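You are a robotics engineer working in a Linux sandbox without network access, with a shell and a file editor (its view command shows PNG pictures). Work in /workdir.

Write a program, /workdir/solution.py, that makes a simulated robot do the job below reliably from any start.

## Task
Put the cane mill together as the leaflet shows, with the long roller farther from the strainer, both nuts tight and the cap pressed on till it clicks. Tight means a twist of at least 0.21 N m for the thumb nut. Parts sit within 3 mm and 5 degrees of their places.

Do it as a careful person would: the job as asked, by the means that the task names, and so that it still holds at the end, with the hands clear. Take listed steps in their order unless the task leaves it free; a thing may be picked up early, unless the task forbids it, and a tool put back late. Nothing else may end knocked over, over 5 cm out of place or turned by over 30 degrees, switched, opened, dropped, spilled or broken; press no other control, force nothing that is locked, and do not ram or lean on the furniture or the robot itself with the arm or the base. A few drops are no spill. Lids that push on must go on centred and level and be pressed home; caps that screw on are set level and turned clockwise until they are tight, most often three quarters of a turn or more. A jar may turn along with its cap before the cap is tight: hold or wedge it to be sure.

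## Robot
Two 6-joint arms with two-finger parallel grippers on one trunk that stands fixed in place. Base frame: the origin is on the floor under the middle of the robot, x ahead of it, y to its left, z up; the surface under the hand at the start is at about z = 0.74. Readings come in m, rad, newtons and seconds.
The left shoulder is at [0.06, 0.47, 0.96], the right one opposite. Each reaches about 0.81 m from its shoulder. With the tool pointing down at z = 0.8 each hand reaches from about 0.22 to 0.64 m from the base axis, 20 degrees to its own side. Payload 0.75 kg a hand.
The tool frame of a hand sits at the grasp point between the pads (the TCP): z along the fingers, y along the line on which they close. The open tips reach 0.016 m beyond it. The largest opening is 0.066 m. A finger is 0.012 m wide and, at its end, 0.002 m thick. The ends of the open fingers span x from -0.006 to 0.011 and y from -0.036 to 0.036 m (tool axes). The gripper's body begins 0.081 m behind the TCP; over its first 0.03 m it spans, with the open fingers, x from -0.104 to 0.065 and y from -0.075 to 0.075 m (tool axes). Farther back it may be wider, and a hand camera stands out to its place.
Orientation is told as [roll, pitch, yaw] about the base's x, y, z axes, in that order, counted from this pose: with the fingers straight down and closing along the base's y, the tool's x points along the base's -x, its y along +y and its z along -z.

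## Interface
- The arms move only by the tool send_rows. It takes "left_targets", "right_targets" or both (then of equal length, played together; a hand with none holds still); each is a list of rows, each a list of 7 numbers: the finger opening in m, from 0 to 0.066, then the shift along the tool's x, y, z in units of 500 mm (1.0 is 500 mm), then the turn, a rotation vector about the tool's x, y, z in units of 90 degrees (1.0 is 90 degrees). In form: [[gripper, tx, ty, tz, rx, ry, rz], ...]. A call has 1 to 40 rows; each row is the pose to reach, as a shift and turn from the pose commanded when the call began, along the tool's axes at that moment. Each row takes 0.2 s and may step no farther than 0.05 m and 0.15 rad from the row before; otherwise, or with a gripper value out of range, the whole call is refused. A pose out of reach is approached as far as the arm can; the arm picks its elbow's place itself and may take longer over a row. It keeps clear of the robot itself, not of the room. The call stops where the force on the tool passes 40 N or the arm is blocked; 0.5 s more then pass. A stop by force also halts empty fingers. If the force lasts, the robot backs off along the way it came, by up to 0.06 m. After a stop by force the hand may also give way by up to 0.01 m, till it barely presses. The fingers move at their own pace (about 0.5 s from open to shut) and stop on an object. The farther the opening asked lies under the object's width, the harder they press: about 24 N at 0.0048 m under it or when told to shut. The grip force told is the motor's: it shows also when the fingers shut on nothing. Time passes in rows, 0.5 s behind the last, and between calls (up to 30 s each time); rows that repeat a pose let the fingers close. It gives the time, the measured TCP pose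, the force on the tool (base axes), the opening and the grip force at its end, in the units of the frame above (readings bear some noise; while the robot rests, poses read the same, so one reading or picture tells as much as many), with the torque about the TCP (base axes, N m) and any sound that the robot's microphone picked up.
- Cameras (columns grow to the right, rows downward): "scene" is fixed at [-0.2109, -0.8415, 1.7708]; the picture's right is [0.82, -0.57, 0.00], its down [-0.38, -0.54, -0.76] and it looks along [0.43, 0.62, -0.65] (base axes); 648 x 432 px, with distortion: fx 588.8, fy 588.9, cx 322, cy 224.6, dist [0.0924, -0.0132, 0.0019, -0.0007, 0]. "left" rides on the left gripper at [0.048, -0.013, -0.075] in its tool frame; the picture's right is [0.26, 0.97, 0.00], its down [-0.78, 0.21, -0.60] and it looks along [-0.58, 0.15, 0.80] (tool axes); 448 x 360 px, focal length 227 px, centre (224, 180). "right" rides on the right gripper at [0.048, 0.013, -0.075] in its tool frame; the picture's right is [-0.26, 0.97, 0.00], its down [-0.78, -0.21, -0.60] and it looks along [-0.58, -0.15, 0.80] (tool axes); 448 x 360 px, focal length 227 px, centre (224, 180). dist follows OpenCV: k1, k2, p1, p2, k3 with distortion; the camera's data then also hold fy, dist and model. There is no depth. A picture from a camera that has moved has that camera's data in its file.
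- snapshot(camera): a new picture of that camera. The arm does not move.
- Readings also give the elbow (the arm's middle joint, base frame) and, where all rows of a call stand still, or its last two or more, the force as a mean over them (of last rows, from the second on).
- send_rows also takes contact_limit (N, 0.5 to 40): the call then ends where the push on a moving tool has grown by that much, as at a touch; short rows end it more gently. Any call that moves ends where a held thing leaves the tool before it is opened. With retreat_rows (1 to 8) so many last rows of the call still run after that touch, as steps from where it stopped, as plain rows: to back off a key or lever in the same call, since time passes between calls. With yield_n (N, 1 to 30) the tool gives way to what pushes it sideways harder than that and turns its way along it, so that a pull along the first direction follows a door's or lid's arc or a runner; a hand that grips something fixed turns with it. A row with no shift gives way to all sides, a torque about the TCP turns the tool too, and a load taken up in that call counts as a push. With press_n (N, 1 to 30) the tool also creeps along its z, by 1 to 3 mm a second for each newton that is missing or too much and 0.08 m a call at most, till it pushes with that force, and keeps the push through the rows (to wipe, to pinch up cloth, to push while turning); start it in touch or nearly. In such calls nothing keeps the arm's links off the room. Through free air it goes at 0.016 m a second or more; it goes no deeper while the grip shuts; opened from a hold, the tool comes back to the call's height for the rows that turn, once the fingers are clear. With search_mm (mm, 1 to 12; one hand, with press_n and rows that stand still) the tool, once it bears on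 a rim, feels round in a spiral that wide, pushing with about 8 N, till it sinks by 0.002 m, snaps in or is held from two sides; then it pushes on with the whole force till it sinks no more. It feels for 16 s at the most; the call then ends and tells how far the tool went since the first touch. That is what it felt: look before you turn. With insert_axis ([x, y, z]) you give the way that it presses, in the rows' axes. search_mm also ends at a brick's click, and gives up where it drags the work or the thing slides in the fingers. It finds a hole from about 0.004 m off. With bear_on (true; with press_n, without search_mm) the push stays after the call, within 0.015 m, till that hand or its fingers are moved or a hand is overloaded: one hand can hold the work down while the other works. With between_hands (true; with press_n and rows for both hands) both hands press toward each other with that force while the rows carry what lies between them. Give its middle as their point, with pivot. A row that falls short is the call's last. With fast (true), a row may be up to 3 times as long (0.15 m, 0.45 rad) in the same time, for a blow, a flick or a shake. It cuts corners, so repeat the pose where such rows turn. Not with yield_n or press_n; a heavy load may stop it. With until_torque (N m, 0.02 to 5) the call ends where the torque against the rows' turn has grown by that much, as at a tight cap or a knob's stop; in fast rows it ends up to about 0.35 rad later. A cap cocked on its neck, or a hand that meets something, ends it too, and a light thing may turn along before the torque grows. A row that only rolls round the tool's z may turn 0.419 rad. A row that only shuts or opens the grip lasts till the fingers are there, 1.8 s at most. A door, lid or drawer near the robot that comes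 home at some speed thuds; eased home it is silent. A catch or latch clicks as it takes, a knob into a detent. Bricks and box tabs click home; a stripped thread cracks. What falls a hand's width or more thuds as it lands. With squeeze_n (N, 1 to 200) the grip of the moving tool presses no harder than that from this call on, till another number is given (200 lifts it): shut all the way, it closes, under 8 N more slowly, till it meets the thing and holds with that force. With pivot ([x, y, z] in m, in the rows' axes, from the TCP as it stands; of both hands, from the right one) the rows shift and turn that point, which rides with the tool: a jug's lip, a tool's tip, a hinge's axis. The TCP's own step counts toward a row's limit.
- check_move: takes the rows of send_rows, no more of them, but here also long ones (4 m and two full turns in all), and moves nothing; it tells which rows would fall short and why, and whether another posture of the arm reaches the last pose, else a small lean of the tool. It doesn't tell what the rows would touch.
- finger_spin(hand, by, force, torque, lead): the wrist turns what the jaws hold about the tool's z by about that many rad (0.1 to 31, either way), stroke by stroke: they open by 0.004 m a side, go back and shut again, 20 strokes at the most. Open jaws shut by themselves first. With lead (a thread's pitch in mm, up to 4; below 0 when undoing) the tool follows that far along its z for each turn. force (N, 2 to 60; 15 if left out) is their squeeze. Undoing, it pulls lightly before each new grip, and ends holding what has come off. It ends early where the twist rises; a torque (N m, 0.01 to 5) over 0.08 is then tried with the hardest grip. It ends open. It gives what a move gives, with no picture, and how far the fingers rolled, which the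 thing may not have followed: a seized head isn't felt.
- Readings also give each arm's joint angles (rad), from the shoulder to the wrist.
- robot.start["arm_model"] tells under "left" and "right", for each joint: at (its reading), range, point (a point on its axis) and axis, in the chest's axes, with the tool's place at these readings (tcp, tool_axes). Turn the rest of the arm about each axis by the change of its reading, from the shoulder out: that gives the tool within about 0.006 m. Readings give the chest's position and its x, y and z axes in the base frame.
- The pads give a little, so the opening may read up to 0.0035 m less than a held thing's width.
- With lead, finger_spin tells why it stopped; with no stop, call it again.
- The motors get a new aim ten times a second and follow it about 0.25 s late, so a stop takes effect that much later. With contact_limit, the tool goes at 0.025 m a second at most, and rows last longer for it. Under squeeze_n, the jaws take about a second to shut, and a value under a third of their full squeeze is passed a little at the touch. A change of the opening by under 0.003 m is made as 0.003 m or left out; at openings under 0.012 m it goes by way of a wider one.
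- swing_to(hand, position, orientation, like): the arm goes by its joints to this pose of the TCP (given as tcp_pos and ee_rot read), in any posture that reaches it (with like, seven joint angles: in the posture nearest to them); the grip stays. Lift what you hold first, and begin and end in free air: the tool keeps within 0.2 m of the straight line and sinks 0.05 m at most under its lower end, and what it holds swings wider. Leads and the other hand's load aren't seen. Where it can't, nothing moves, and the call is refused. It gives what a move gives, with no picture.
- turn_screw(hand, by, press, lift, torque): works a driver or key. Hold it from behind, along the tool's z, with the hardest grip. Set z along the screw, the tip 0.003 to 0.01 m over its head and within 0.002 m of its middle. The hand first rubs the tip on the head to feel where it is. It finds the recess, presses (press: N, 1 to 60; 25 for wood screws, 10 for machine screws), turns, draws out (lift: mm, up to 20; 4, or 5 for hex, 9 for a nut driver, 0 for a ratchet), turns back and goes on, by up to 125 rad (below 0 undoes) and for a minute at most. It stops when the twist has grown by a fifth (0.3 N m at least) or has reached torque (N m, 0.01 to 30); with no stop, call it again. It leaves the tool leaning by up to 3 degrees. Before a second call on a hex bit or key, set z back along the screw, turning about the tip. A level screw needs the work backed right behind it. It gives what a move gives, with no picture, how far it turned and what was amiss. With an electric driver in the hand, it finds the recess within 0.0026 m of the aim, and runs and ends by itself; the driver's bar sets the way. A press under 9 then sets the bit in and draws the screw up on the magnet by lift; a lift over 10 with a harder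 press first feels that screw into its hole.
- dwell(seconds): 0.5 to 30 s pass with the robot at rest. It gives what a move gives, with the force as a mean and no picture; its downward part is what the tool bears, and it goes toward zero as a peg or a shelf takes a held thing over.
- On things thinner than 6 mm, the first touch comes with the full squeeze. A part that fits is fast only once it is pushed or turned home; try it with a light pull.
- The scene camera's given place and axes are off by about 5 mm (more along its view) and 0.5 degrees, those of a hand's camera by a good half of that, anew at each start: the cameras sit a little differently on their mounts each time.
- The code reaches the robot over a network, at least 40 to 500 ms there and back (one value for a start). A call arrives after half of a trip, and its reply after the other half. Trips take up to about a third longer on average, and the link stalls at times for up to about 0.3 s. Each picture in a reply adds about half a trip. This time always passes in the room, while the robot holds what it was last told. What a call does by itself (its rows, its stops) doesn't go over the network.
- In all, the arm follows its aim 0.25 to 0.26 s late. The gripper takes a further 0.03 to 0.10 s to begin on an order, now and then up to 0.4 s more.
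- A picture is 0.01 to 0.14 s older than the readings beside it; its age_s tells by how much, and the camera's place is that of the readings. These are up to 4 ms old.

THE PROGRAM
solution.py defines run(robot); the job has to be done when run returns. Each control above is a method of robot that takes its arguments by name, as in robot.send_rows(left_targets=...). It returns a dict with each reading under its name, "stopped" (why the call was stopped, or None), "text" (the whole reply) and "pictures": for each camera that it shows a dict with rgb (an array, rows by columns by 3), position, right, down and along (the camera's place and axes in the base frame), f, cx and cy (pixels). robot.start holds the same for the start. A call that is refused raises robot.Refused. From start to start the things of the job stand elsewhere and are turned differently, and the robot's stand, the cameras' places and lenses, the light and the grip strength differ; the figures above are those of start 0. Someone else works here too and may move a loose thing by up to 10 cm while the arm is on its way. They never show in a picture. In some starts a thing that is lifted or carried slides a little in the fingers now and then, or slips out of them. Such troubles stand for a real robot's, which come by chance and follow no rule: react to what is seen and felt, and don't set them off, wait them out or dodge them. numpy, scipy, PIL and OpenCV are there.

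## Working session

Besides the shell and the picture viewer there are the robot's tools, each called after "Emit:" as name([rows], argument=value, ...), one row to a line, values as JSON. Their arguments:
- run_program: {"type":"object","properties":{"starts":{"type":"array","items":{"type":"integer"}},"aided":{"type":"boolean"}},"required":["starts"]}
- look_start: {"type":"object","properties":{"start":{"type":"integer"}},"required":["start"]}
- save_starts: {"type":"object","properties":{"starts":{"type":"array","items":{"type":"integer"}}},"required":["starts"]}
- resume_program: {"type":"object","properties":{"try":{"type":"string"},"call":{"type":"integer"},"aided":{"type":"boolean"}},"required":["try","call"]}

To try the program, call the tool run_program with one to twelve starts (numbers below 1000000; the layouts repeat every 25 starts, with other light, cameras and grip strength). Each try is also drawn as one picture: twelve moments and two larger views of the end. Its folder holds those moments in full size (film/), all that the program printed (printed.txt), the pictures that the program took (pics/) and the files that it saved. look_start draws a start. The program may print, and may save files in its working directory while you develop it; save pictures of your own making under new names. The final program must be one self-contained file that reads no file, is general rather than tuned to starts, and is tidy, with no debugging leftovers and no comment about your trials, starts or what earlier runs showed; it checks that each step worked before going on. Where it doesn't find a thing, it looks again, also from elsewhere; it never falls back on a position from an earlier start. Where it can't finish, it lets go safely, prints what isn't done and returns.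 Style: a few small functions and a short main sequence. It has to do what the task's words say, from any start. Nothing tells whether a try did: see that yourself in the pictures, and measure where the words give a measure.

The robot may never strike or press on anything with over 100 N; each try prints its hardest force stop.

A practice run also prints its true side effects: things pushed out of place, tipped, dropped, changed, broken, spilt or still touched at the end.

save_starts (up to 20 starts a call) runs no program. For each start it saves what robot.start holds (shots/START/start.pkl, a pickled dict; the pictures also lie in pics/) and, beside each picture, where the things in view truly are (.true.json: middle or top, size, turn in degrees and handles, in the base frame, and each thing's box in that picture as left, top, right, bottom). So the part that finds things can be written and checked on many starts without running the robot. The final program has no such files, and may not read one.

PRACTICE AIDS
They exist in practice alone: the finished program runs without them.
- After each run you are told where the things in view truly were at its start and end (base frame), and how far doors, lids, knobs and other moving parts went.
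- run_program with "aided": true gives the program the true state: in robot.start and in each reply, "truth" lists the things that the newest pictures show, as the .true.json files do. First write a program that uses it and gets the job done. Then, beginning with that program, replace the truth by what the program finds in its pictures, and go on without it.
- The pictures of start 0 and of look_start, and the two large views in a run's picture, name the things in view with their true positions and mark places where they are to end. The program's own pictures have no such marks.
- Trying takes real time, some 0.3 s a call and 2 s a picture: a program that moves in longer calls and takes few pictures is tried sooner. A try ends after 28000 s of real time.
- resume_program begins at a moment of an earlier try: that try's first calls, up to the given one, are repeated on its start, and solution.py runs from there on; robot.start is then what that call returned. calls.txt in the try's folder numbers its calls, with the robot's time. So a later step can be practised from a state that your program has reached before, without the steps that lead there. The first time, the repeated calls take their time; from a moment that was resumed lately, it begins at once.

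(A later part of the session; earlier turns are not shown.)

```bash
cd /workdir && ls && wc -l src/*.py dev/*.py && cat build.py
```

```text
build.py
d.sh
dev
lay.py
lay2.py
pics
plot.py
runs
shots
solution.py
src
start0
v
    96 src/a_geom.py
    94 src/b_shape.py
    63 src/c_parts.py
   129 src/d_fit.py
   126 src/e_kin.py
   109 src/e_room.py
   195 src/f_arm.py
   149 src/g_plan.py
    70 src/h_calib.py
   159 src/i_cell.py
   173 src/j_find.py
   161 src/k_hold.py
   137 src/l_survey.py
   179 src/m_steps.py
   104 src/n_nuts.py
   110 src/o_main.py
    50 dev/aid.py
    18 dev/an1.py
    15 dev/an2.py
    29 dev/an3.py
    10 dev/an4.py
    13 dev/an5.py
    21 dev/ba.py
    48 dev/cal.py
     1 dev/cal0.py
    13 dev/cal2.py
    35 dev/cal3.py
    28 dev/cbase.py
    17 dev/cbase2.py
   132 dev/cell0.py
   176 dev/cell1.py
    27 dev/cfing.py
    21 dev/cfing2.py
    18 dev/cgrip.py
    23 dev/cgrip2.py
     7 dev/close.py
    10 dev/close2.py
    46 dev/cparts.py
    16 dev/cparts2.py
    13 dev/fine.py
    22 dev/fine2.py
    14 dev/fm.py
    13 dev/fm2.py
   127 dev/gba.py
    18 dev/goalside.py
    16 dev/layouts.py
    16 dev/lean1.py
    17 dev/lying.py
    18 dev/mont.py
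     9 dev/path.py
    22 dev/play.py
    43 dev/rec.py
    13 dev/slips.py
     4 dev/src.py
    17 dev/stiff.py
    28 dev/sv.py
     8 dev/t1.py
    32 dev/t2.py
     9 dev/t3.py
    20 dev/t4.py
     9 dev/tilt.py
     6 dev/tpl.py
    19 dev/tplan.py
    12 dev/vw.py
    17 dev/world.py
    16 dev/x10.py
    23 dev/x11.py
    18 dev/x12.py
    10 dev/x13.py
    11 dev/x14.py
    18 dev/x15.py
    16 dev/x16.py
    11 dev/x17.py
    23 dev/x18.py
     8 dev/x19.py
    18 dev/x2.py
    23 dev/x20.py
    36 dev/x3.py
    36 dev/x4.py
    35 dev/x5.py
    14 dev/x6.py
    20 dev/x7.py
    15 dev/x8.py
     4 dev/x9.py
    83 dev/xlib.py
  3808 total
import sys,glob
args=[a for a in sys.argv[1:] if a!='--final']
text=''.join(open(f).read() for f in sorted(glob.glob('/workdir/src/*.py')))
if '--final' in sys.argv: text=''.join(l for l in text.splitlines(True) if not l.rstrip().endswith('# dbg'))
for n in args: text+='\n\n'+open(f'/workdir/dev/{n}.py').read()
compile(text,'solution.py','exec')
open('/workdir/solution.py','w').write(text)
```

```bash
cd /workdir && cat src/a_geom.py src/b_shape.py src/c_parts.py
```

```text
import collections
import functools
import itertools

import cv2
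import numpy as np
from scipy import ndimage
from scipy.spatial.transform import Rotation


class Setback(Exception):
    """A step did not go as meant."""


# ---------------------------------------------------------------- poses
# Poses are 4 x 4 matrices; lengths are in metres unless a name or a comment says mm.

MM = 1e-3
TABLE_Z = 0.74
UP = np.array([0.0, 0.0, 1.0])
FINGERS_DOWN = np.diag([-1.0, 1.0, -1.0])


def rot(vector):
    return cv2.Rodrigues(np.asarray(vector, float))[0]


def about(axis, angles):
    """Rotations about the x, y or z axis."""
    R = np.tile(np.eye(3), np.shape(angles) + (1, 1))
    i, j = (axis + 1) % 3, (axis + 2) % 3
    R[..., i, i] = R[..., j, j] = np.cos(angles)
    R[..., j, i], R[..., i, j] = np.sin(angles), -np.sin(angles)
    return R


def rotvec(matrix):
    return Rotation.from_matrix(matrix[:3, :3]).as_rotvec()


def pose(position=(0, 0, 0), rotation=None, yaw=0.0):
    T = np.eye(4)
    T[:3, :3] = rot(UP * yaw) if rotation is None else rotation
    T[:3, 3] = position
    return T


def inverse(T):
    return pose(-T[:3, :3].T @ T[:3, 3], T[:3, :3].T)


def apply(T, points):
    return np.asarray(points, float) @ T[:3, :3].T + T[:3, 3]


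def moved(T, shift=(0, 0, 0), turn=(0, 0, 0)):
    """T shifted, and turned about its own origin, along the world's axes."""
    return pose(T[:3, 3] + shift, rot(turn) @ T[:3, :3])


def difference(A, B):
    """The shift and turn that bring pose B to pose A."""
    return np.r_[A[:3, 3] - B[:3, 3], rotvec(A[:3, :3] @ B[:3, :3].T)]


def raised(T, height):
    T = T.copy()
    T[..., 2, 3] += height
    return T


def aimed(heading, tilt):
    """The tool's axes when it leans by tilt toward the heading and its fingers close level."""
    return about(2, heading) @ about(1, -tilt) @ FINGERS_DOWN


def unit(v):
    return v / np.maximum(np.linalg.norm(v, axis=-1, keepdims=True), 1e-12)


def shortest_turn(a, b):
    return unit(np.cross(a, b)) * np.arccos(np.clip(a @ b, -1, 1))


def wrap(angle, period=2 * np.pi):
    return (angle + period / 2) % period - period / 2


def yaw_of(T):
    return np.arctan2(T[1, 0] - T[0, 1], T[0, 0] + T[1, 1])


def tilt_of(T):
    return np.arccos(np.clip(T[2, 2], -1, 1))


# ---------------------------------------------------------------- shapes

class Shape:
    """Edges, each with the normals of the two faces that meet there, and convex solids."""
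    PLANES = 14

    def __init__(self, edges=None, solids=None):
        self.edges = np.zeros((0, 4, 3)) if edges is None else edges
        self.solids = np.zeros((0, self.PLANES, 4)) if solids is None else solids

    def __add__(self, other):
        return Shape(np.r_[self.edges, other.edges], np.r_[self.solids, other.solids])

    def at(self, T):
        edges = self.edges @ T[:3, :3].T
        edges[:, :2] += T[:3, 3]
        return Shape(edges, self.solids @ inverse(T))

    def shifted(self, x=0, y=0, z=0):
        return self.at(pose(np.array([x, y, z]) * MM))

    def blind(self):
        """The same solids without edges: they hide things but are not looked for."""
        return Shape(solids=self.solids)


def polygon(n, phase=0.0):
    angles = phase + 2 * np.pi * np.arange(n) / n
    return np.c_[np.cos(angles), np.sin(angles)]


def rectangle(x0, x1, y0, y1):
    return np.array([[x0, y0], [x1, y0], [x1, y1], [x0, y1]], float)


def faces(outline, levels):
    rings = np.array([np.c_[outline * scale, np.full(len(outline), z)] for scale, z in levels]) * MM
    along = np.roll(rings, -1, 1) - rings
    return rings, unit(np.cross(along[:-1] + along[1:], rings[1:] - rings[:-1]))


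def loft(outline, levels, solid=True):
    """An outline (mm) drawn at each (scale, height), from the bottom up."""
    rings, sides = faces(outline, levels)
    lid = np.tile(UP, (1, len(outline), 1))
    normals = np.r_[-lid, sides, lid]
    around = np.stack([rings, np.roll(rings, -1, 1), normals[:-1], normals[1:]], 2)
    upward = np.stack([rings[:-1], rings[1:], np.roll(sides, 1, 1), sides], 2)
    shape = Shape(np.r_[around.reshape(-1, 4, 3), upward.reshape(-1, 4, 3)])
    if solid:
        rings, sides = faces(outline[::max(1, len(outline) // 12)], levels)
        for low, high, side in zip(rings[:-1], rings[1:], sides):
            if high[0, 2] > low[0, 2]:
                planes = np.r_[np.c_[side, -np.sum(side * low, 1)], [[0, 0, -1, low[0, 2]], [0, 0, 1, -high[0, 2]]]]
                shape += Shape(solids=np.resize(planes, (1, Shape.PLANES, 4)))
    return shape


def turned(*levels):
    """A body of revolution from (radius, height) pairs."""
    return loft(polygon(36), levels)


def block(x0, x1, y0, y1, z0, z1):
    return loft(rectangle(x0, x1, y0, y1), [(1, z0), (1, z1)])


def mouth(outline, z):
    """The rim of a hole in a face that looks up."""
    ring = np.c_[outline, np.full(len(outline), z)] * MM
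    up = np.tile(UP, (len(ring), 1))
    return Shape(np.stack([ring, np.roll(ring, -1, 0), up, -up], 1))


def bore(radius, z):
    return mouth(polygon(24) * radius, z)


def hidden(solids, eye, points, margin=0.0007):
    """Whether a solid stands between the eye and each point."""
    covered = np.zeros(len(points), bool)
    rays = (points - eye).astype(np.float32)
    end = 1 - margin / np.linalg.norm(rays, axis=1)
    for planes in solids.astype(np.float32):
        gap = (planes[:, :3] @ eye.astype(np.float32) + planes[:, 3] + 0.0002)[:, None]
        rate = planes[:, :3] @ rays.T
        with np.errstate(divide="ignore", invalid="ignore"):
            t = -gap / rate
        enter = np.where(rate < 0, t, 0).max(0)
        leave = np.minimum(np.where(rate >= 0, t, 1).min(0), end)
        covered |= enter < leave
    return covered


# ---------------------------------------------------------------- the mill and its parts (mm)

def square(half):
    return rectangle(-half, half, -half, half)


def star(n, radii, phases):
    angles = (np.arange(n)[:, None] + phases) * 2 * np.pi / n
    return np.c_[(radii * np.cos(angles)).ravel(), (radii * np.sin(angles)).ravel()]


def pair(shape, y):
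    return shape.shifted(y=y) + shape.shifted(y=-y)


def toward_robot(shape, y, z):
    return shape.at(pose([0, y * MM, z * MM], rot([0, -np.pi / 2, 0])))


def roller_shape(square_end):
    return (turned((7.0, 0), (7.8, 1), (7.8, 17.1), (23.7, 17.1), (23.7, 77.3), (22.6, 82.2),
                   (7.8, 82.2), (7.8, 106.7))
            + loft(square(5.1), [(1, 106.7), (1, square_end)]))


LONG, SHORT = "long roller", "short roller"
SEAT_Y, POST_Y, DECK = 27, 92.1, 43.4
TRAY = rectangle(-74.5, 57.8, -115.2, 115.2)
BASE = (loft(TRAY, [(1, 4.6), (1, 38.4)]) + loft(TRAY, [(1, 38.4), (1, DECK)]).blind()
        + loft(TRAY, [(1, 38.4), (1, 48.7)], solid=False)
        + (block(-74.5, -72.5, -115.2, 115.2, DECK, 48.7) + block(55.8, 57.8, -115.2, 115.2, DECK, 48.7)
           + pair(block(-74.5, 57.8, -1, 1, DECK, 48.7), 114.2)).blind()
        + bore(16.9, DECK).shifted(-46.2, -71.9) + toward_robot(turned((4.7, 74.5), (4.7, 96.2)), -71.9, 29.6)
        + pair(turned((19, DECK), (19, 57.7)) + bore(13.4, 57.7), SEAT_Y)
        + pair(turned((2.8, DECK), (2.8, 56.5), (1.4, 58.5)).shifted(-51), 27)
        + pair(turned((8.9, DECK), (8.9, 135.8), (3.8, 135.8), (3.8, 159.8), (2.8, 160.8)), POST_Y))
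PIN = turned((2.5, 144.7), (2.5, 155.2))
SHAPES = {
    "bush": (turned((10, 0), (11.7, 2), (11.7, 10.7), (15.7, 10.7), (15.7, 17.8), (15.4, 18.5), (15, 19))
             + bore(8.8, 19)),
    "strainer": (turned((13.8, 0), (16.7, 11.8), (20.5, 11.8), (20.5, 14.3)) + bore(14.7, 14.3)
                 + turned((6, 25.9), (6, 38.6), (5, 39.6))),
    LONG: roller_shape(144.7) + PIN,
    SHORT: roller_shape(127.3),
    "guide": (block(-13, 17.1, -36.9, 36.9, 0, 5.2) + block(13.4, 17.1, -25.8, 25.8, 5.2, 79.5)
              + pair(bore(3.6, 5.2), 27) + toward_robot(turned((16.8, -13.4), (20.2, 3)), 0, 54.3)),
    "bridge": block(-23.9, 23.9, -109.7, 109.7, 0, 10.6) + pair(bore(11.7, 10.6), 26.9) + pair(bore(4.6, 10.6), 91.9),
    "nut": (loft(star(10, [14.5, 15.4], [0, 0.5]), [(1, 5.8), (1, 16)], solid=False)
            + turned((7, 0), (7, 5.8), (14.4, 5.8), (14.4, 16)).blind() + bore(4.2, 16)),
    "gear": (loft(star(12, [21.5, 30.3, 30.3, 21.5], [-0.32, -0.094, 0.094, 0.32]), [(1, 0), (1, 9.8)], solid=False)
             + turned((22, 0), (22, 9.8)).blind() + turned((13, 9.8), (13, 21.8)) + mouth(square(5.7), 21.8)),
    "crank": (turned((13.2, 0), (13.2, 15.7)) + mouth(square(5.6), 15.7) + block(12, 113, -8.3, 8.3, 0, 7.4)
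              + turned((6.6, 7.4), (10.6, 10.1), (10.6, 50.2), (6.9, 57.3)).shifted(106.9)),
    "cap": turned((12.2, 0), (12.2, 15.2), (10.4, 16.5)),
}

SHAFT_ENDS = {LONG: loft(square(5.1), [(1, 106.7), (1, 144.7)]) + PIN, SHORT: loft(square(5.1), [(1, 106.7), (1, 127.3)])}
HOLDER = block(-36, 36, -85, 85, 0, 24) + pair(bore(8.5, 24), 42)
LEAFLET = block(-12, 0, -220, 220, 0, 330).at(pose(rotation=about(1, 0.63)))
LEAFLET_FOOT = block(0, 12, -210, 210, 0, 4)
STAND = block(0, 168, -790, 790, 740, 843) + pair(turned((100, 843), (100, 1000)).shifted(60), 470)
UNKNOWN = block(170, 900, -700, 700, 740, 900)
WEIGHTS = {LONG: 6.0, SHORT: 6.0}
```

```bash
cd /workdir && cat src/d_fit.py src/e_kin.py src/e_room.py
```

```text
# ---------------------------------------------------------------- fitting shapes to pictures

SLOPE_UNIT = np.float32(2e-4)


class View:
    """A picture, the pose of its camera and what is known to block its sight."""

    def __init__(self, picture, camera, mask=None):
        self.rgb, self.camera = picture["rgb"], camera
        self.focal = np.array([picture["f"], picture.get("fy", picture["f"])])
        self.centre = np.array([picture["cx"], picture["cy"]]) - 0.5
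        self.lens = np.array([[self.focal[0], 0, self.centre[0]], [0, self.focal[1], self.centre[1]], [0, 0, 1]])
        if "dist" in picture:
            self.rgb = cv2.undistort(self.rgb, self.lens, np.asarray(picture["dist"], float))
        self.mask = np.zeros(self.rgb.shape[:2], bool) if mask is None else mask
        smooth = cv2.GaussianBlur(self.rgb.astype(np.float32), (0, 0), 0.7)
        colour = smooth @ np.array([[0.33, 0.8, 0.4], [0.34, -0.8, 0.4], [0.33, 0, -0.8]], np.float32)
        gain = 1 / (25 + 0.5 * cv2.GaussianBlur(colour[..., 0], (0, 0), 6))[..., None] / SLOPE_UNIT
        self.slopes = [(cv2.Sobel(colour, -1, dx, 1 - dx, scale=1 / 8) * gain).astype(np.int16) for dx in (1, 0)]

    @property
    def eye(self):
        return self.camera[:3, 3]

    def project(self, points):
        local = (points - self.eye) @ self.camera[:3, :3]
        depth = np.maximum(local[..., 2:], 1e-3)
        return local[..., :2] / depth * self.focal + self.centre

    def shows(self, pixels, border=2):
        size = np.array(self.mask.shape[::-1])
        index = np.clip(np.rint(pixels), 0, size - 1).astype(int)
        return np.all((pixels >= border) & (pixels < size - 1 - border), -1) & ~self.mask[index[..., 1], index[..., 0]]

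    def contrast(self, pixels, normals):
        """The strength of an edge across the normals, at rows of pixels."""
        pixels = pixels.astype(np.float32)
        dx, dy = (cv2.remap(s, pixels[..., 0], pixels[..., 1], cv2.INTER_LINEAR) * SLOPE_UNIT for s in self.slopes)
        across = np.linalg.norm(dx * normals[:, None, :1] + dy * normals[:, None, 1:], axis=-1)
        along = np.linalg.norm(dy * normals[:, None, :1] - dx * normals[:, None, 1:], axis=-1)
        return np.maximum(across - 0.6 * along, 0)


def outline(shape, view, others=None, spacing=3.0):
    """Points on the edges that the camera can see, their normals in the picture and their edges' numbers."""
    a, b, first, second = shape.edges.transpose(1, 0, 2)
    sight = view.eye - (a + b) / 2
    front = [np.sum(n * sight, 1) > 0 for n in (first, second)]
    sharp = np.sum(first * second, 1) < 0.75
    ahead = np.maximum((a - view.eye) @ view.camera[:3, 2], (b - view.eye) @ view.camera[:3, 2]) > 0.03
    drawn = np.flatnonzero(ahead & ((front[0] != front[1]) | (sharp & front[0])))
    lengths = np.minimum(np.linalg.norm(view.project(b[drawn]) - view.project(a[drawn]), axis=1), 600)
    ends = np.cumsum(lengths)
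    marks = np.arange(spacing / 2, ends[-1] if len(ends) else 0, spacing)
    which = np.searchsorted(ends, marks)
    edge = drawn[which]
    points = b[edge] + (a[edge] - b[edge]) * ((ends[which] - marks) / lengths[which])[:, None]
    keep = view.shows(view.project(points)) & ((points - view.eye) @ view.camera[:3, 2] > 0.03)
    points, edge = points[keep], edge[keep]
    keep = ~hidden(shape.solids if others is None else np.r_[shape.solids, others.solids], view.eye, points)
    points, edge = points[keep], edge[keep]
    step = unit(view.project(points + 1e-4 * unit(b[edge] - a[edge])) - view.project(points))
    return points, step[:, ::-1] * [1, -1], edge


def edge_peaks(view, pixels, normals, reach):
    """The places and strengths of the edges along each normal."""
    steps = np.arange(-reach - 1, reach + 1.1, 0.5)
    rows = pixels[:, None] + normals[:, None] * steps[:, None]
    strength = view.contrast(rows, normals)
    left, mid, right = strength[:, :-2], strength[:, 1:-1], strength[:, 2:]
    peak = (mid > left) & (mid >= right) & (mid > 0.012) & view.shows(rows[:, 1:-1], 1)
    places = steps[1:-1] + 0.25 * (left - right) / np.minimum(left - 2 * mid + right, -1e-9)
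    return np.where(peak, places, 0), np.where(peak, mid / (mid + 0.04), 0)


def best_shift(view, pixels, normals, reach):
    """The shift in the picture that lays an outline best on its edges."""
    pick = slice(None, None, max(1, len(pixels) // 160))
    steps = np.arange(-reach, reach + 0.1, 1.5)
    shifts = np.stack(np.meshgrid(steps, steps), -1).reshape(-1, 2)
    strength = view.contrast(pixels[pick, None] + shifts, normals[pick])
    score = np.mean(strength / (strength + 0.05), 0)
    return shifts[np.argmax(score * (1 - 0.1 * np.sum(shifts ** 2, 1) / reach ** 2))]


def pixel_jacobian(view, points, origin):
    """How the points' pixels move with a shift and a turn about the origin."""
    local = (points - view.eye) @ view.camera[:3, :3]
    axes = view.camera[:3, :3].T
    shift = (axes[:2] - (local[:, :2] / local[:, 2:])[..., None] * axes[2]) * (view.focal / local[:, 2:])[..., None]
    return np.concatenate([shift, np.cross((points - origin)[:, None], shift)], -1)


def fit(shape, guess, views, doubt, others=None, search=0, reaches=(5, 3, 2)):
    """The pose near the guess at which a shape's edges lie on those in the views.

    doubt holds the guess's standard errors (shift, turn), or their covariance. Also gives the
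    share of the outline that was found and the number of outline points in sight.
    """
    doubt = np.asarray(doubt, float)
    prior = np.linalg.inv(doubt if doubt.ndim == 2 else np.diag(doubt ** 2))
    T, found, count = guess, 0.0, 0
    for reach in reaches:
        rows = []
        for view in views:
            points, normals, _ = outline(shape.at(T), view, others)
            if len(points) >= 8:
                pixels = view.project(points)
                shift = best_shift(view, pixels, normals, search) if search else np.zeros(2)
                places, weights = edge_peaks(view, pixels + shift, normals, reach)
                J = np.einsum("ni,nij->nj", normals, pixel_jacobian(view, points, T[:3, 3]))
                rows.append((J, places + (normals @ shift)[:, None], weights, normals @ shift))
        if not rows:
            return T, 0.0, 0
        J, places, weights, expected = (np.concatenate(column) for column in zip(*rows))
        index, offset = np.arange(len(J)), difference(guess, T)
        for width in np.geomspace(0.7 * reach, max(0.2 * reach, 0.7), 6):
            likely = weights * np.exp(-0.5 * ((places - expected[:, None]) / width) ** 2)
            best = likely.argmax(1)
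            weighted = J.T * likely[index, best] * 0.5
            step = np.linalg.solve(weighted @ J + prior, weighted @ places[index, best] + prior @ offset)
            expected = J @ step
        T, search = moved(T, step[:3], step[3:]), 0
        found, count = np.mean(np.max(weights * (np.abs(places - expected[:, None]) < 1.0), 1)), len(J)
    return T, found, count


# ---------------------------------------------------------------- an arm's geometry

JOINTS = [0, 1, 3, 4, 5, 6]
JOINT_AXES = np.array([UP, [0, 1, 0], [0, 1, 0], UP, [0, 1, 0], UP])
SHOULDER_TORQUE = 9.9


def camera_pose(picture):
    axes = np.array([picture["right"], picture["down"], picture["along"]]).T
    return pose(picture["position"], Rotation.from_matrix(axes).as_matrix())


def tool_pose(reply, side):
    return pose(reply[side + "_tcp_pos"], Rotation.from_euler("xyz", reply[side + "_ee_rot"]).as_matrix() @ FINGERS_DOWN)


class Linkage:
    """An arm's links, with the errors of its joint readings and of its camera's mount.

    Angles are counted from the arm standing straight up, the same way round for both arms.
    """

    def __init__(self, start, side):
        model = start["arm_model"][side]
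        self.side = side
        axes, points = unit(np.array(model["axis"])[JOINTS]), np.array(model["point"])[JOINTS]
        T, upright, directions = np.eye(4), [], []
        for axis, point, angle in zip(axes, points, np.array(model["at"])[JOINTS]):
            upright.append(apply(T, point))
            directions.append(T[:3, :3] @ axis)
            T = T @ pose(point, rot(-angle * axis)) @ pose(-point)
        self.signs = np.sign(np.sum(directions * JOINT_AXES, 1))
        self.limits = np.sort(np.array(model["range"])[JOINTS] * self.signs[:, None], 1)
        self.shoulder = upright[1] + start["chest position"]
        self.upper = (upright[2] - upright[1]) * [1, 0, 1]
        self.fore = upright[4][2] - upright[2][2]
        self.hand = apply(T, model["tcp"])[2] - upright[4][2]
        self.given_mount = inverse(tool_pose(start, side)) @ camera_pose(start["pictures"][side])
        self.mount = self.given_mount
        self.errors = np.zeros(10)

    def angles(self, reply):
        return self.sharpened(np.array(reply[self.side + "_joint angles"])[JOINTS] * self.signs, tool_pose(reply, self.side))

    def sharpened(self, q, told):
        """The joint readings as a told tool pose implies them; it bears less noise than they do."""
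        implied = self.backward(told)
        return implied if np.abs(implied - q).max() < 0.05 else q

    def frames(self, q):
        T, out = np.eye(4), []
        for link, axis, angle in zip((self.shoulder, 0 * UP, self.upper, self.fore * UP, 0 * UP, 0 * UP), JOINT_AXES, q):
            T = T @ pose(link, rot(axis * angle))
            out.append(T)
        return out + [T @ pose(self.hand * UP)]

    def forward(self, q):
        return self.frames(q)[-1]

    def backward(self, T):
        """The angles, elbow up and wrist bent down, for one tool pose or many; NaN out of reach."""
        x, y, z = np.moveaxis(T[..., :3, 3] - self.hand * T[..., :3, 2] - self.shoulder, -1, 0)
        span, upper = np.sqrt(x * x + y * y + z * z), np.linalg.norm(self.upper)
        cosine = (span ** 2 - upper ** 2 - self.fore ** 2) / (2 * upper * self.fore)
        bend, offset = np.arccos(np.where(abs(cosine) < 1, cosine, np.nan)), np.arctan2(self.upper[0], self.upper[2])
        waist = np.arctan2(y, x)
        lift = np.arccos(z / span) - np.arctan2(self.fore * np.sin(bend), upper + self.fore * np.cos(bend))
        R = np.swapaxes(about(2, waist) @ about(1, lift + bend), -1, -2) @ T[..., :3, :3]
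        return np.stack([waist, lift - offset, bend + offset, np.arctan2(R[..., 1, 2], R[..., 0, 2]),
                         np.arccos(np.clip(R[..., 2, 2], -1, 1)), np.arctan2(R[..., 2, 1], -R[..., 2, 0])], -1)

    def ease(self, q):
        """How far a posture is from the joints' ends and from a straight elbow or wrist: 1 is far, 0 is there."""
        ends = np.minimum(q - self.limits[:, 0], self.limits[:, 1] - q).min(-1)
        return np.nan_to_num(np.minimum.reduce([(ends - 0.1) / 0.2, (q[..., 2] - 0.36) / 0.5, (q[..., 4] - 0.12) / 0.35]), nan=-1)

    def elbow_and_wrist(self, q):
        lift = about(2, q[..., 0]) @ about(1, q[..., 1])
        elbow = self.shoulder + lift @ self.upper
        return elbow, elbow + (lift @ about(1, q[..., 2]))[..., 2] * self.fore

    def clearance(self, terrain, tools, balls):
        """The least gap (m) between the terrain and the forearm or the balls that ride with the tool, for each tool pose."""
        elbow, wrist = self.elbow_and_wrist(np.nan_to_num(self.backward(tools)))
        forearm = wrist[:, None] + (elbow - wrist)[:, None] * np.linspace(0.08, 0.5, 6)[:, None]
        return np.minimum(terrain.clearance(tools, balls), terrain.gaps(forearm).min(1) - 0.032)

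    def moment(self, q, burden):
        """The torque (N m) of the arm's weight and its burden (N) about the shoulder."""
        elbow, wrist = self.elbow_and_wrist(q)
        hand = (about(2, q[..., 0]) @ about(1, q[..., 1] + q[..., 2]) @ about(2, q[..., 3]) @ about(1, q[..., 4]))[..., 2] * self.hand
        levers = 8 * (elbow - self.shoulder) + (11.5 + burden) * (wrist - self.shoulder) + (3.5 + burden) * hand
        return np.sum(levers * about(2, q[..., 0])[..., 0], -1)

    def jacobian(self, q, point=(0, 0, 0)):
        """The shift of a point that rides with the tool, and the tool's turn, for a turn of each joint."""
        frames = np.array(self.frames(q))
        axes = np.einsum("nij,nj->ni", frames[:6, :3, :3], JOINT_AXES)
        return np.c_[np.cross(axes, apply(frames[-1], point) - frames[:6, :3, 3]), axes].T

    def loads(self, q):
        """The lever (m) of the hand's weight about each joint."""
        return -self.jacobian(q, (0, 0, -0.1))[2]

    def misreading(self, q, errors=None):
        errors = self.errors if errors is None else errors
        return errors[:6] + np.r_[0, errors[6:], 0] * self.loads(q)

    def true_pose(self, q, errors=None):
        return self.forward(q + self.misreading(q, errors))

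    def readings_for(self, T):
        """What the joints read when the tool is truly at T."""
        q = self.backward(T)
        if np.isnan(q).any():
            raise Setback("a pose is out of reach")
        return q - self.misreading(q - self.errors[:6])

    def outward(self, T):
        return unit((T[:3, 3] - self.shoulder) * [1, 1, 0])

    def levelled(self, q, up):
        """These readings with the wrist turned so that a direction of the tool points up, where the wrist allows."""
        wrist = self.true_pose(q) @ pose(-self.hand * UP)
        level = self.backward(moved(wrist, turn=shortest_turn(wrist[:3, :3] @ up, UP)) @ pose(self.hand * UP)) - self.misreading(q)
        return level if level[4] > 0.1 and np.abs(level - q).max() < 1.3 and np.abs(level).max() < 3.05 else q


# ---------------------------------------------------------------- the gripper and the room around it (mm)

FINGER = np.array([[16, -1.2, 8.8, 0, 1.4], [0, -7.5, 12.2, 1, 8.5], [-20, -15, 16.5, 3, 18],
                   [-32, -20, 20, 4.5, 23], [-44, -25, 29, 6, 28], [-70, -22, 22, 6, 28]])


def box_points(low, high, spacing, radius):
    axes = [np.linspace(a, b, int(np.ceil((b - a) / spacing)) + 1) for a, b in zip(low, high)]
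    points = np.stack(np.meshgrid(*axes), -1).reshape(-1, 3)
    points = points[np.any((points == low) | (points == high), 1)]
    return np.c_[points, np.full(len(points), radius)]


def finger_balls(z, spacing, radius):
    _, x0, x1, y0, y1 = (np.interp(-z, -FINGER[:, 0], column) for column in FINGER.T)
    balls = box_points([x0, y0, z], [x1, y1, z], spacing, radius)
    return balls[(balls[:, 0] == x0) | (balls[:, 0] == x1) | (balls[:, 1] == y0) | (balls[:, 1] == y1)]


FINGER_BALLS = np.concatenate([finger_balls(z, 6, 0) for z in (11, 5, -1, -8)]
                              + [finger_balls(z, 10, 1.5) for z in (-16, -24, -32, -40, -48, -58)]) * MM
BODY_BALLS = np.concatenate([
    box_points([-15, -70, -94], [17, 70, -76], 14, 9), box_points([-98, -13, -120], [-30, 13, -95], 14, 13),
    box_points([30, -3, -80], [40, 3, -78], 10, 6), box_points([49, -14, -82], [57, 14, -77], 9, 11),
    [[0, 0, z, 38] for z in range(-110, -211, -20)]]) * MM


def gripper_balls(opening):
    """Balls (x, y, z, radius) that cover the gripper but for the very tips."""
    finger = FINGER_BALLS + [0, opening / 2, 0, 0]
    return np.r_[finger, finger * [1, -1, 1, 1], BODY_BALLS]


def finger_mask(view, opening):
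    mask = np.zeros(view.mask.shape, np.uint8)
    corners = FINGER[:, [[1, 3, 0], [1, 4, 0], [2, 3, 0], [2, 4, 0]]] * MM + [0, opening / 2, 0]
    for side in (1, -1):
        pixels = np.rint(view.project(corners * [1, side, 1])).astype(np.int32)
        for low, high in zip(pixels, pixels[1:]):
            cv2.fillConvexPoly(mask, cv2.convexHull(np.r_[low, high]), 1)
    return cv2.dilate(mask, np.ones((5, 5), np.uint8)) > 0


def edge_points(shape, count=1):
    a, b = shape.edges[:, :1], shape.edges[:, 1:2]
    return (a + (b - a) * (np.arange(count) / count)[:, None]).reshape(-1, 3)


def load_balls(shape):
    points = edge_points(shape, 3)
    points = points[np.unique(np.rint(points / 0.007), axis=0, return_index=True)[1]]
    return np.c_[points, np.zeros(len(points))]


class Terrain:
    """The heights of what stands on the table. A way that is free at its foot is free all the way up."""
    CELL, RINGS = 0.0015, np.array([0, 1, 2, 3, 4, 6, 8, 11, 15, 20, 26, 33, 42])

    def __init__(self, shapes, corner=(0.05, -0.72), size=(570, 960)):
        self.corner, self.size = np.array(corner), np.array(size)
        self.ground = np.full(size, TABLE_Z, np.float32)
        for shape in shapes:
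            self.stamp(self.ground, shape)

    def layers(self):
        """The greatest height within each ring around each cell."""
        heights, layers = self.ground, np.zeros((*self.size, len(self.RINGS)), np.float32)
        for ring in range(self.RINGS[-1] + 1):
            layers[..., self.RINGS == ring] = heights[..., None]
            heights = cv2.dilate(heights, cv2.getStructuringElement(cv2.MORPH_RECT if ring % 2 else cv2.MORPH_CROSS, (3, 3)))
        return layers

    def cells(self, points):
        return np.clip(np.rint((points[..., :2] - self.corner) / self.CELL), 0, self.size - 1).astype(int)

    def heights(self, points):
        return self.ground[tuple(self.cells(points).T)]

    def rest(self, places, points):
        """The height at which a thing made of these points comes to rest over each place."""
        stride = np.array([self.size[1], 1])
        index = (self.cells(places) @ stride)[:, None] + np.rint(points[:, :2] / self.CELL).astype(int) @ stride
        return np.max(np.take(self.ground, index, mode="clip") - points[:, 2].astype(np.float32), 1)

    def stamp(self, heights, shape):
        points = edge_points(shape, 6)
        cells = self.cells(points)
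        np.maximum.at(heights, tuple(cells.T), points[:, 2])
        (i0, j0), (i1, j1) = cells.min(0), cells.max(0) + 1
        grid = np.stack(np.mgrid[i0:i1, j0:j1], -1) * self.CELL + self.corner
        for planes in shape.solids:
            slope = np.where(abs(planes[:, 2]) < 1e-6, 1e-6, planes[:, 2])
            levels = (self.CELL / 2 - grid @ planes[:, :2].T - planes[:, 3]) / slope
            top, bottom = levels[..., slope > 0].min(-1), levels[..., slope < 0].max(-1)
            heights[i0:i1, j0:j1] = np.maximum(heights[i0:i1, j0:j1], np.where(top > bottom, top - self.CELL / 2, 0))

    def gaps(self, points):
        cells = self.cells(points)
        above = points[..., 2:].astype(np.float32) - self.layers[cells[..., 0], cells[..., 1]]
        beside = (np.r_[0, self.RINGS[:-1] + 0.5] * self.CELL).astype(np.float32)
        return np.sqrt((np.maximum(above, 0) ** 2 + beside ** 2).min(-1)) + np.minimum(above[..., 0], 0)

    def clearance(self, poses, balls):
        """The least gap (m) between the terrain and the balls, with their frame in each of these poses."""
        return np.concatenate([(self.gaps(balls[:, :3] @ T[:, :3, :3].transpose(0, 2, 1) + T[:, None, :3, 3]) - balls[:, 3]).min(-1)
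                               for T in np.array_split(poses, 1 + len(poses) // 60)])
```

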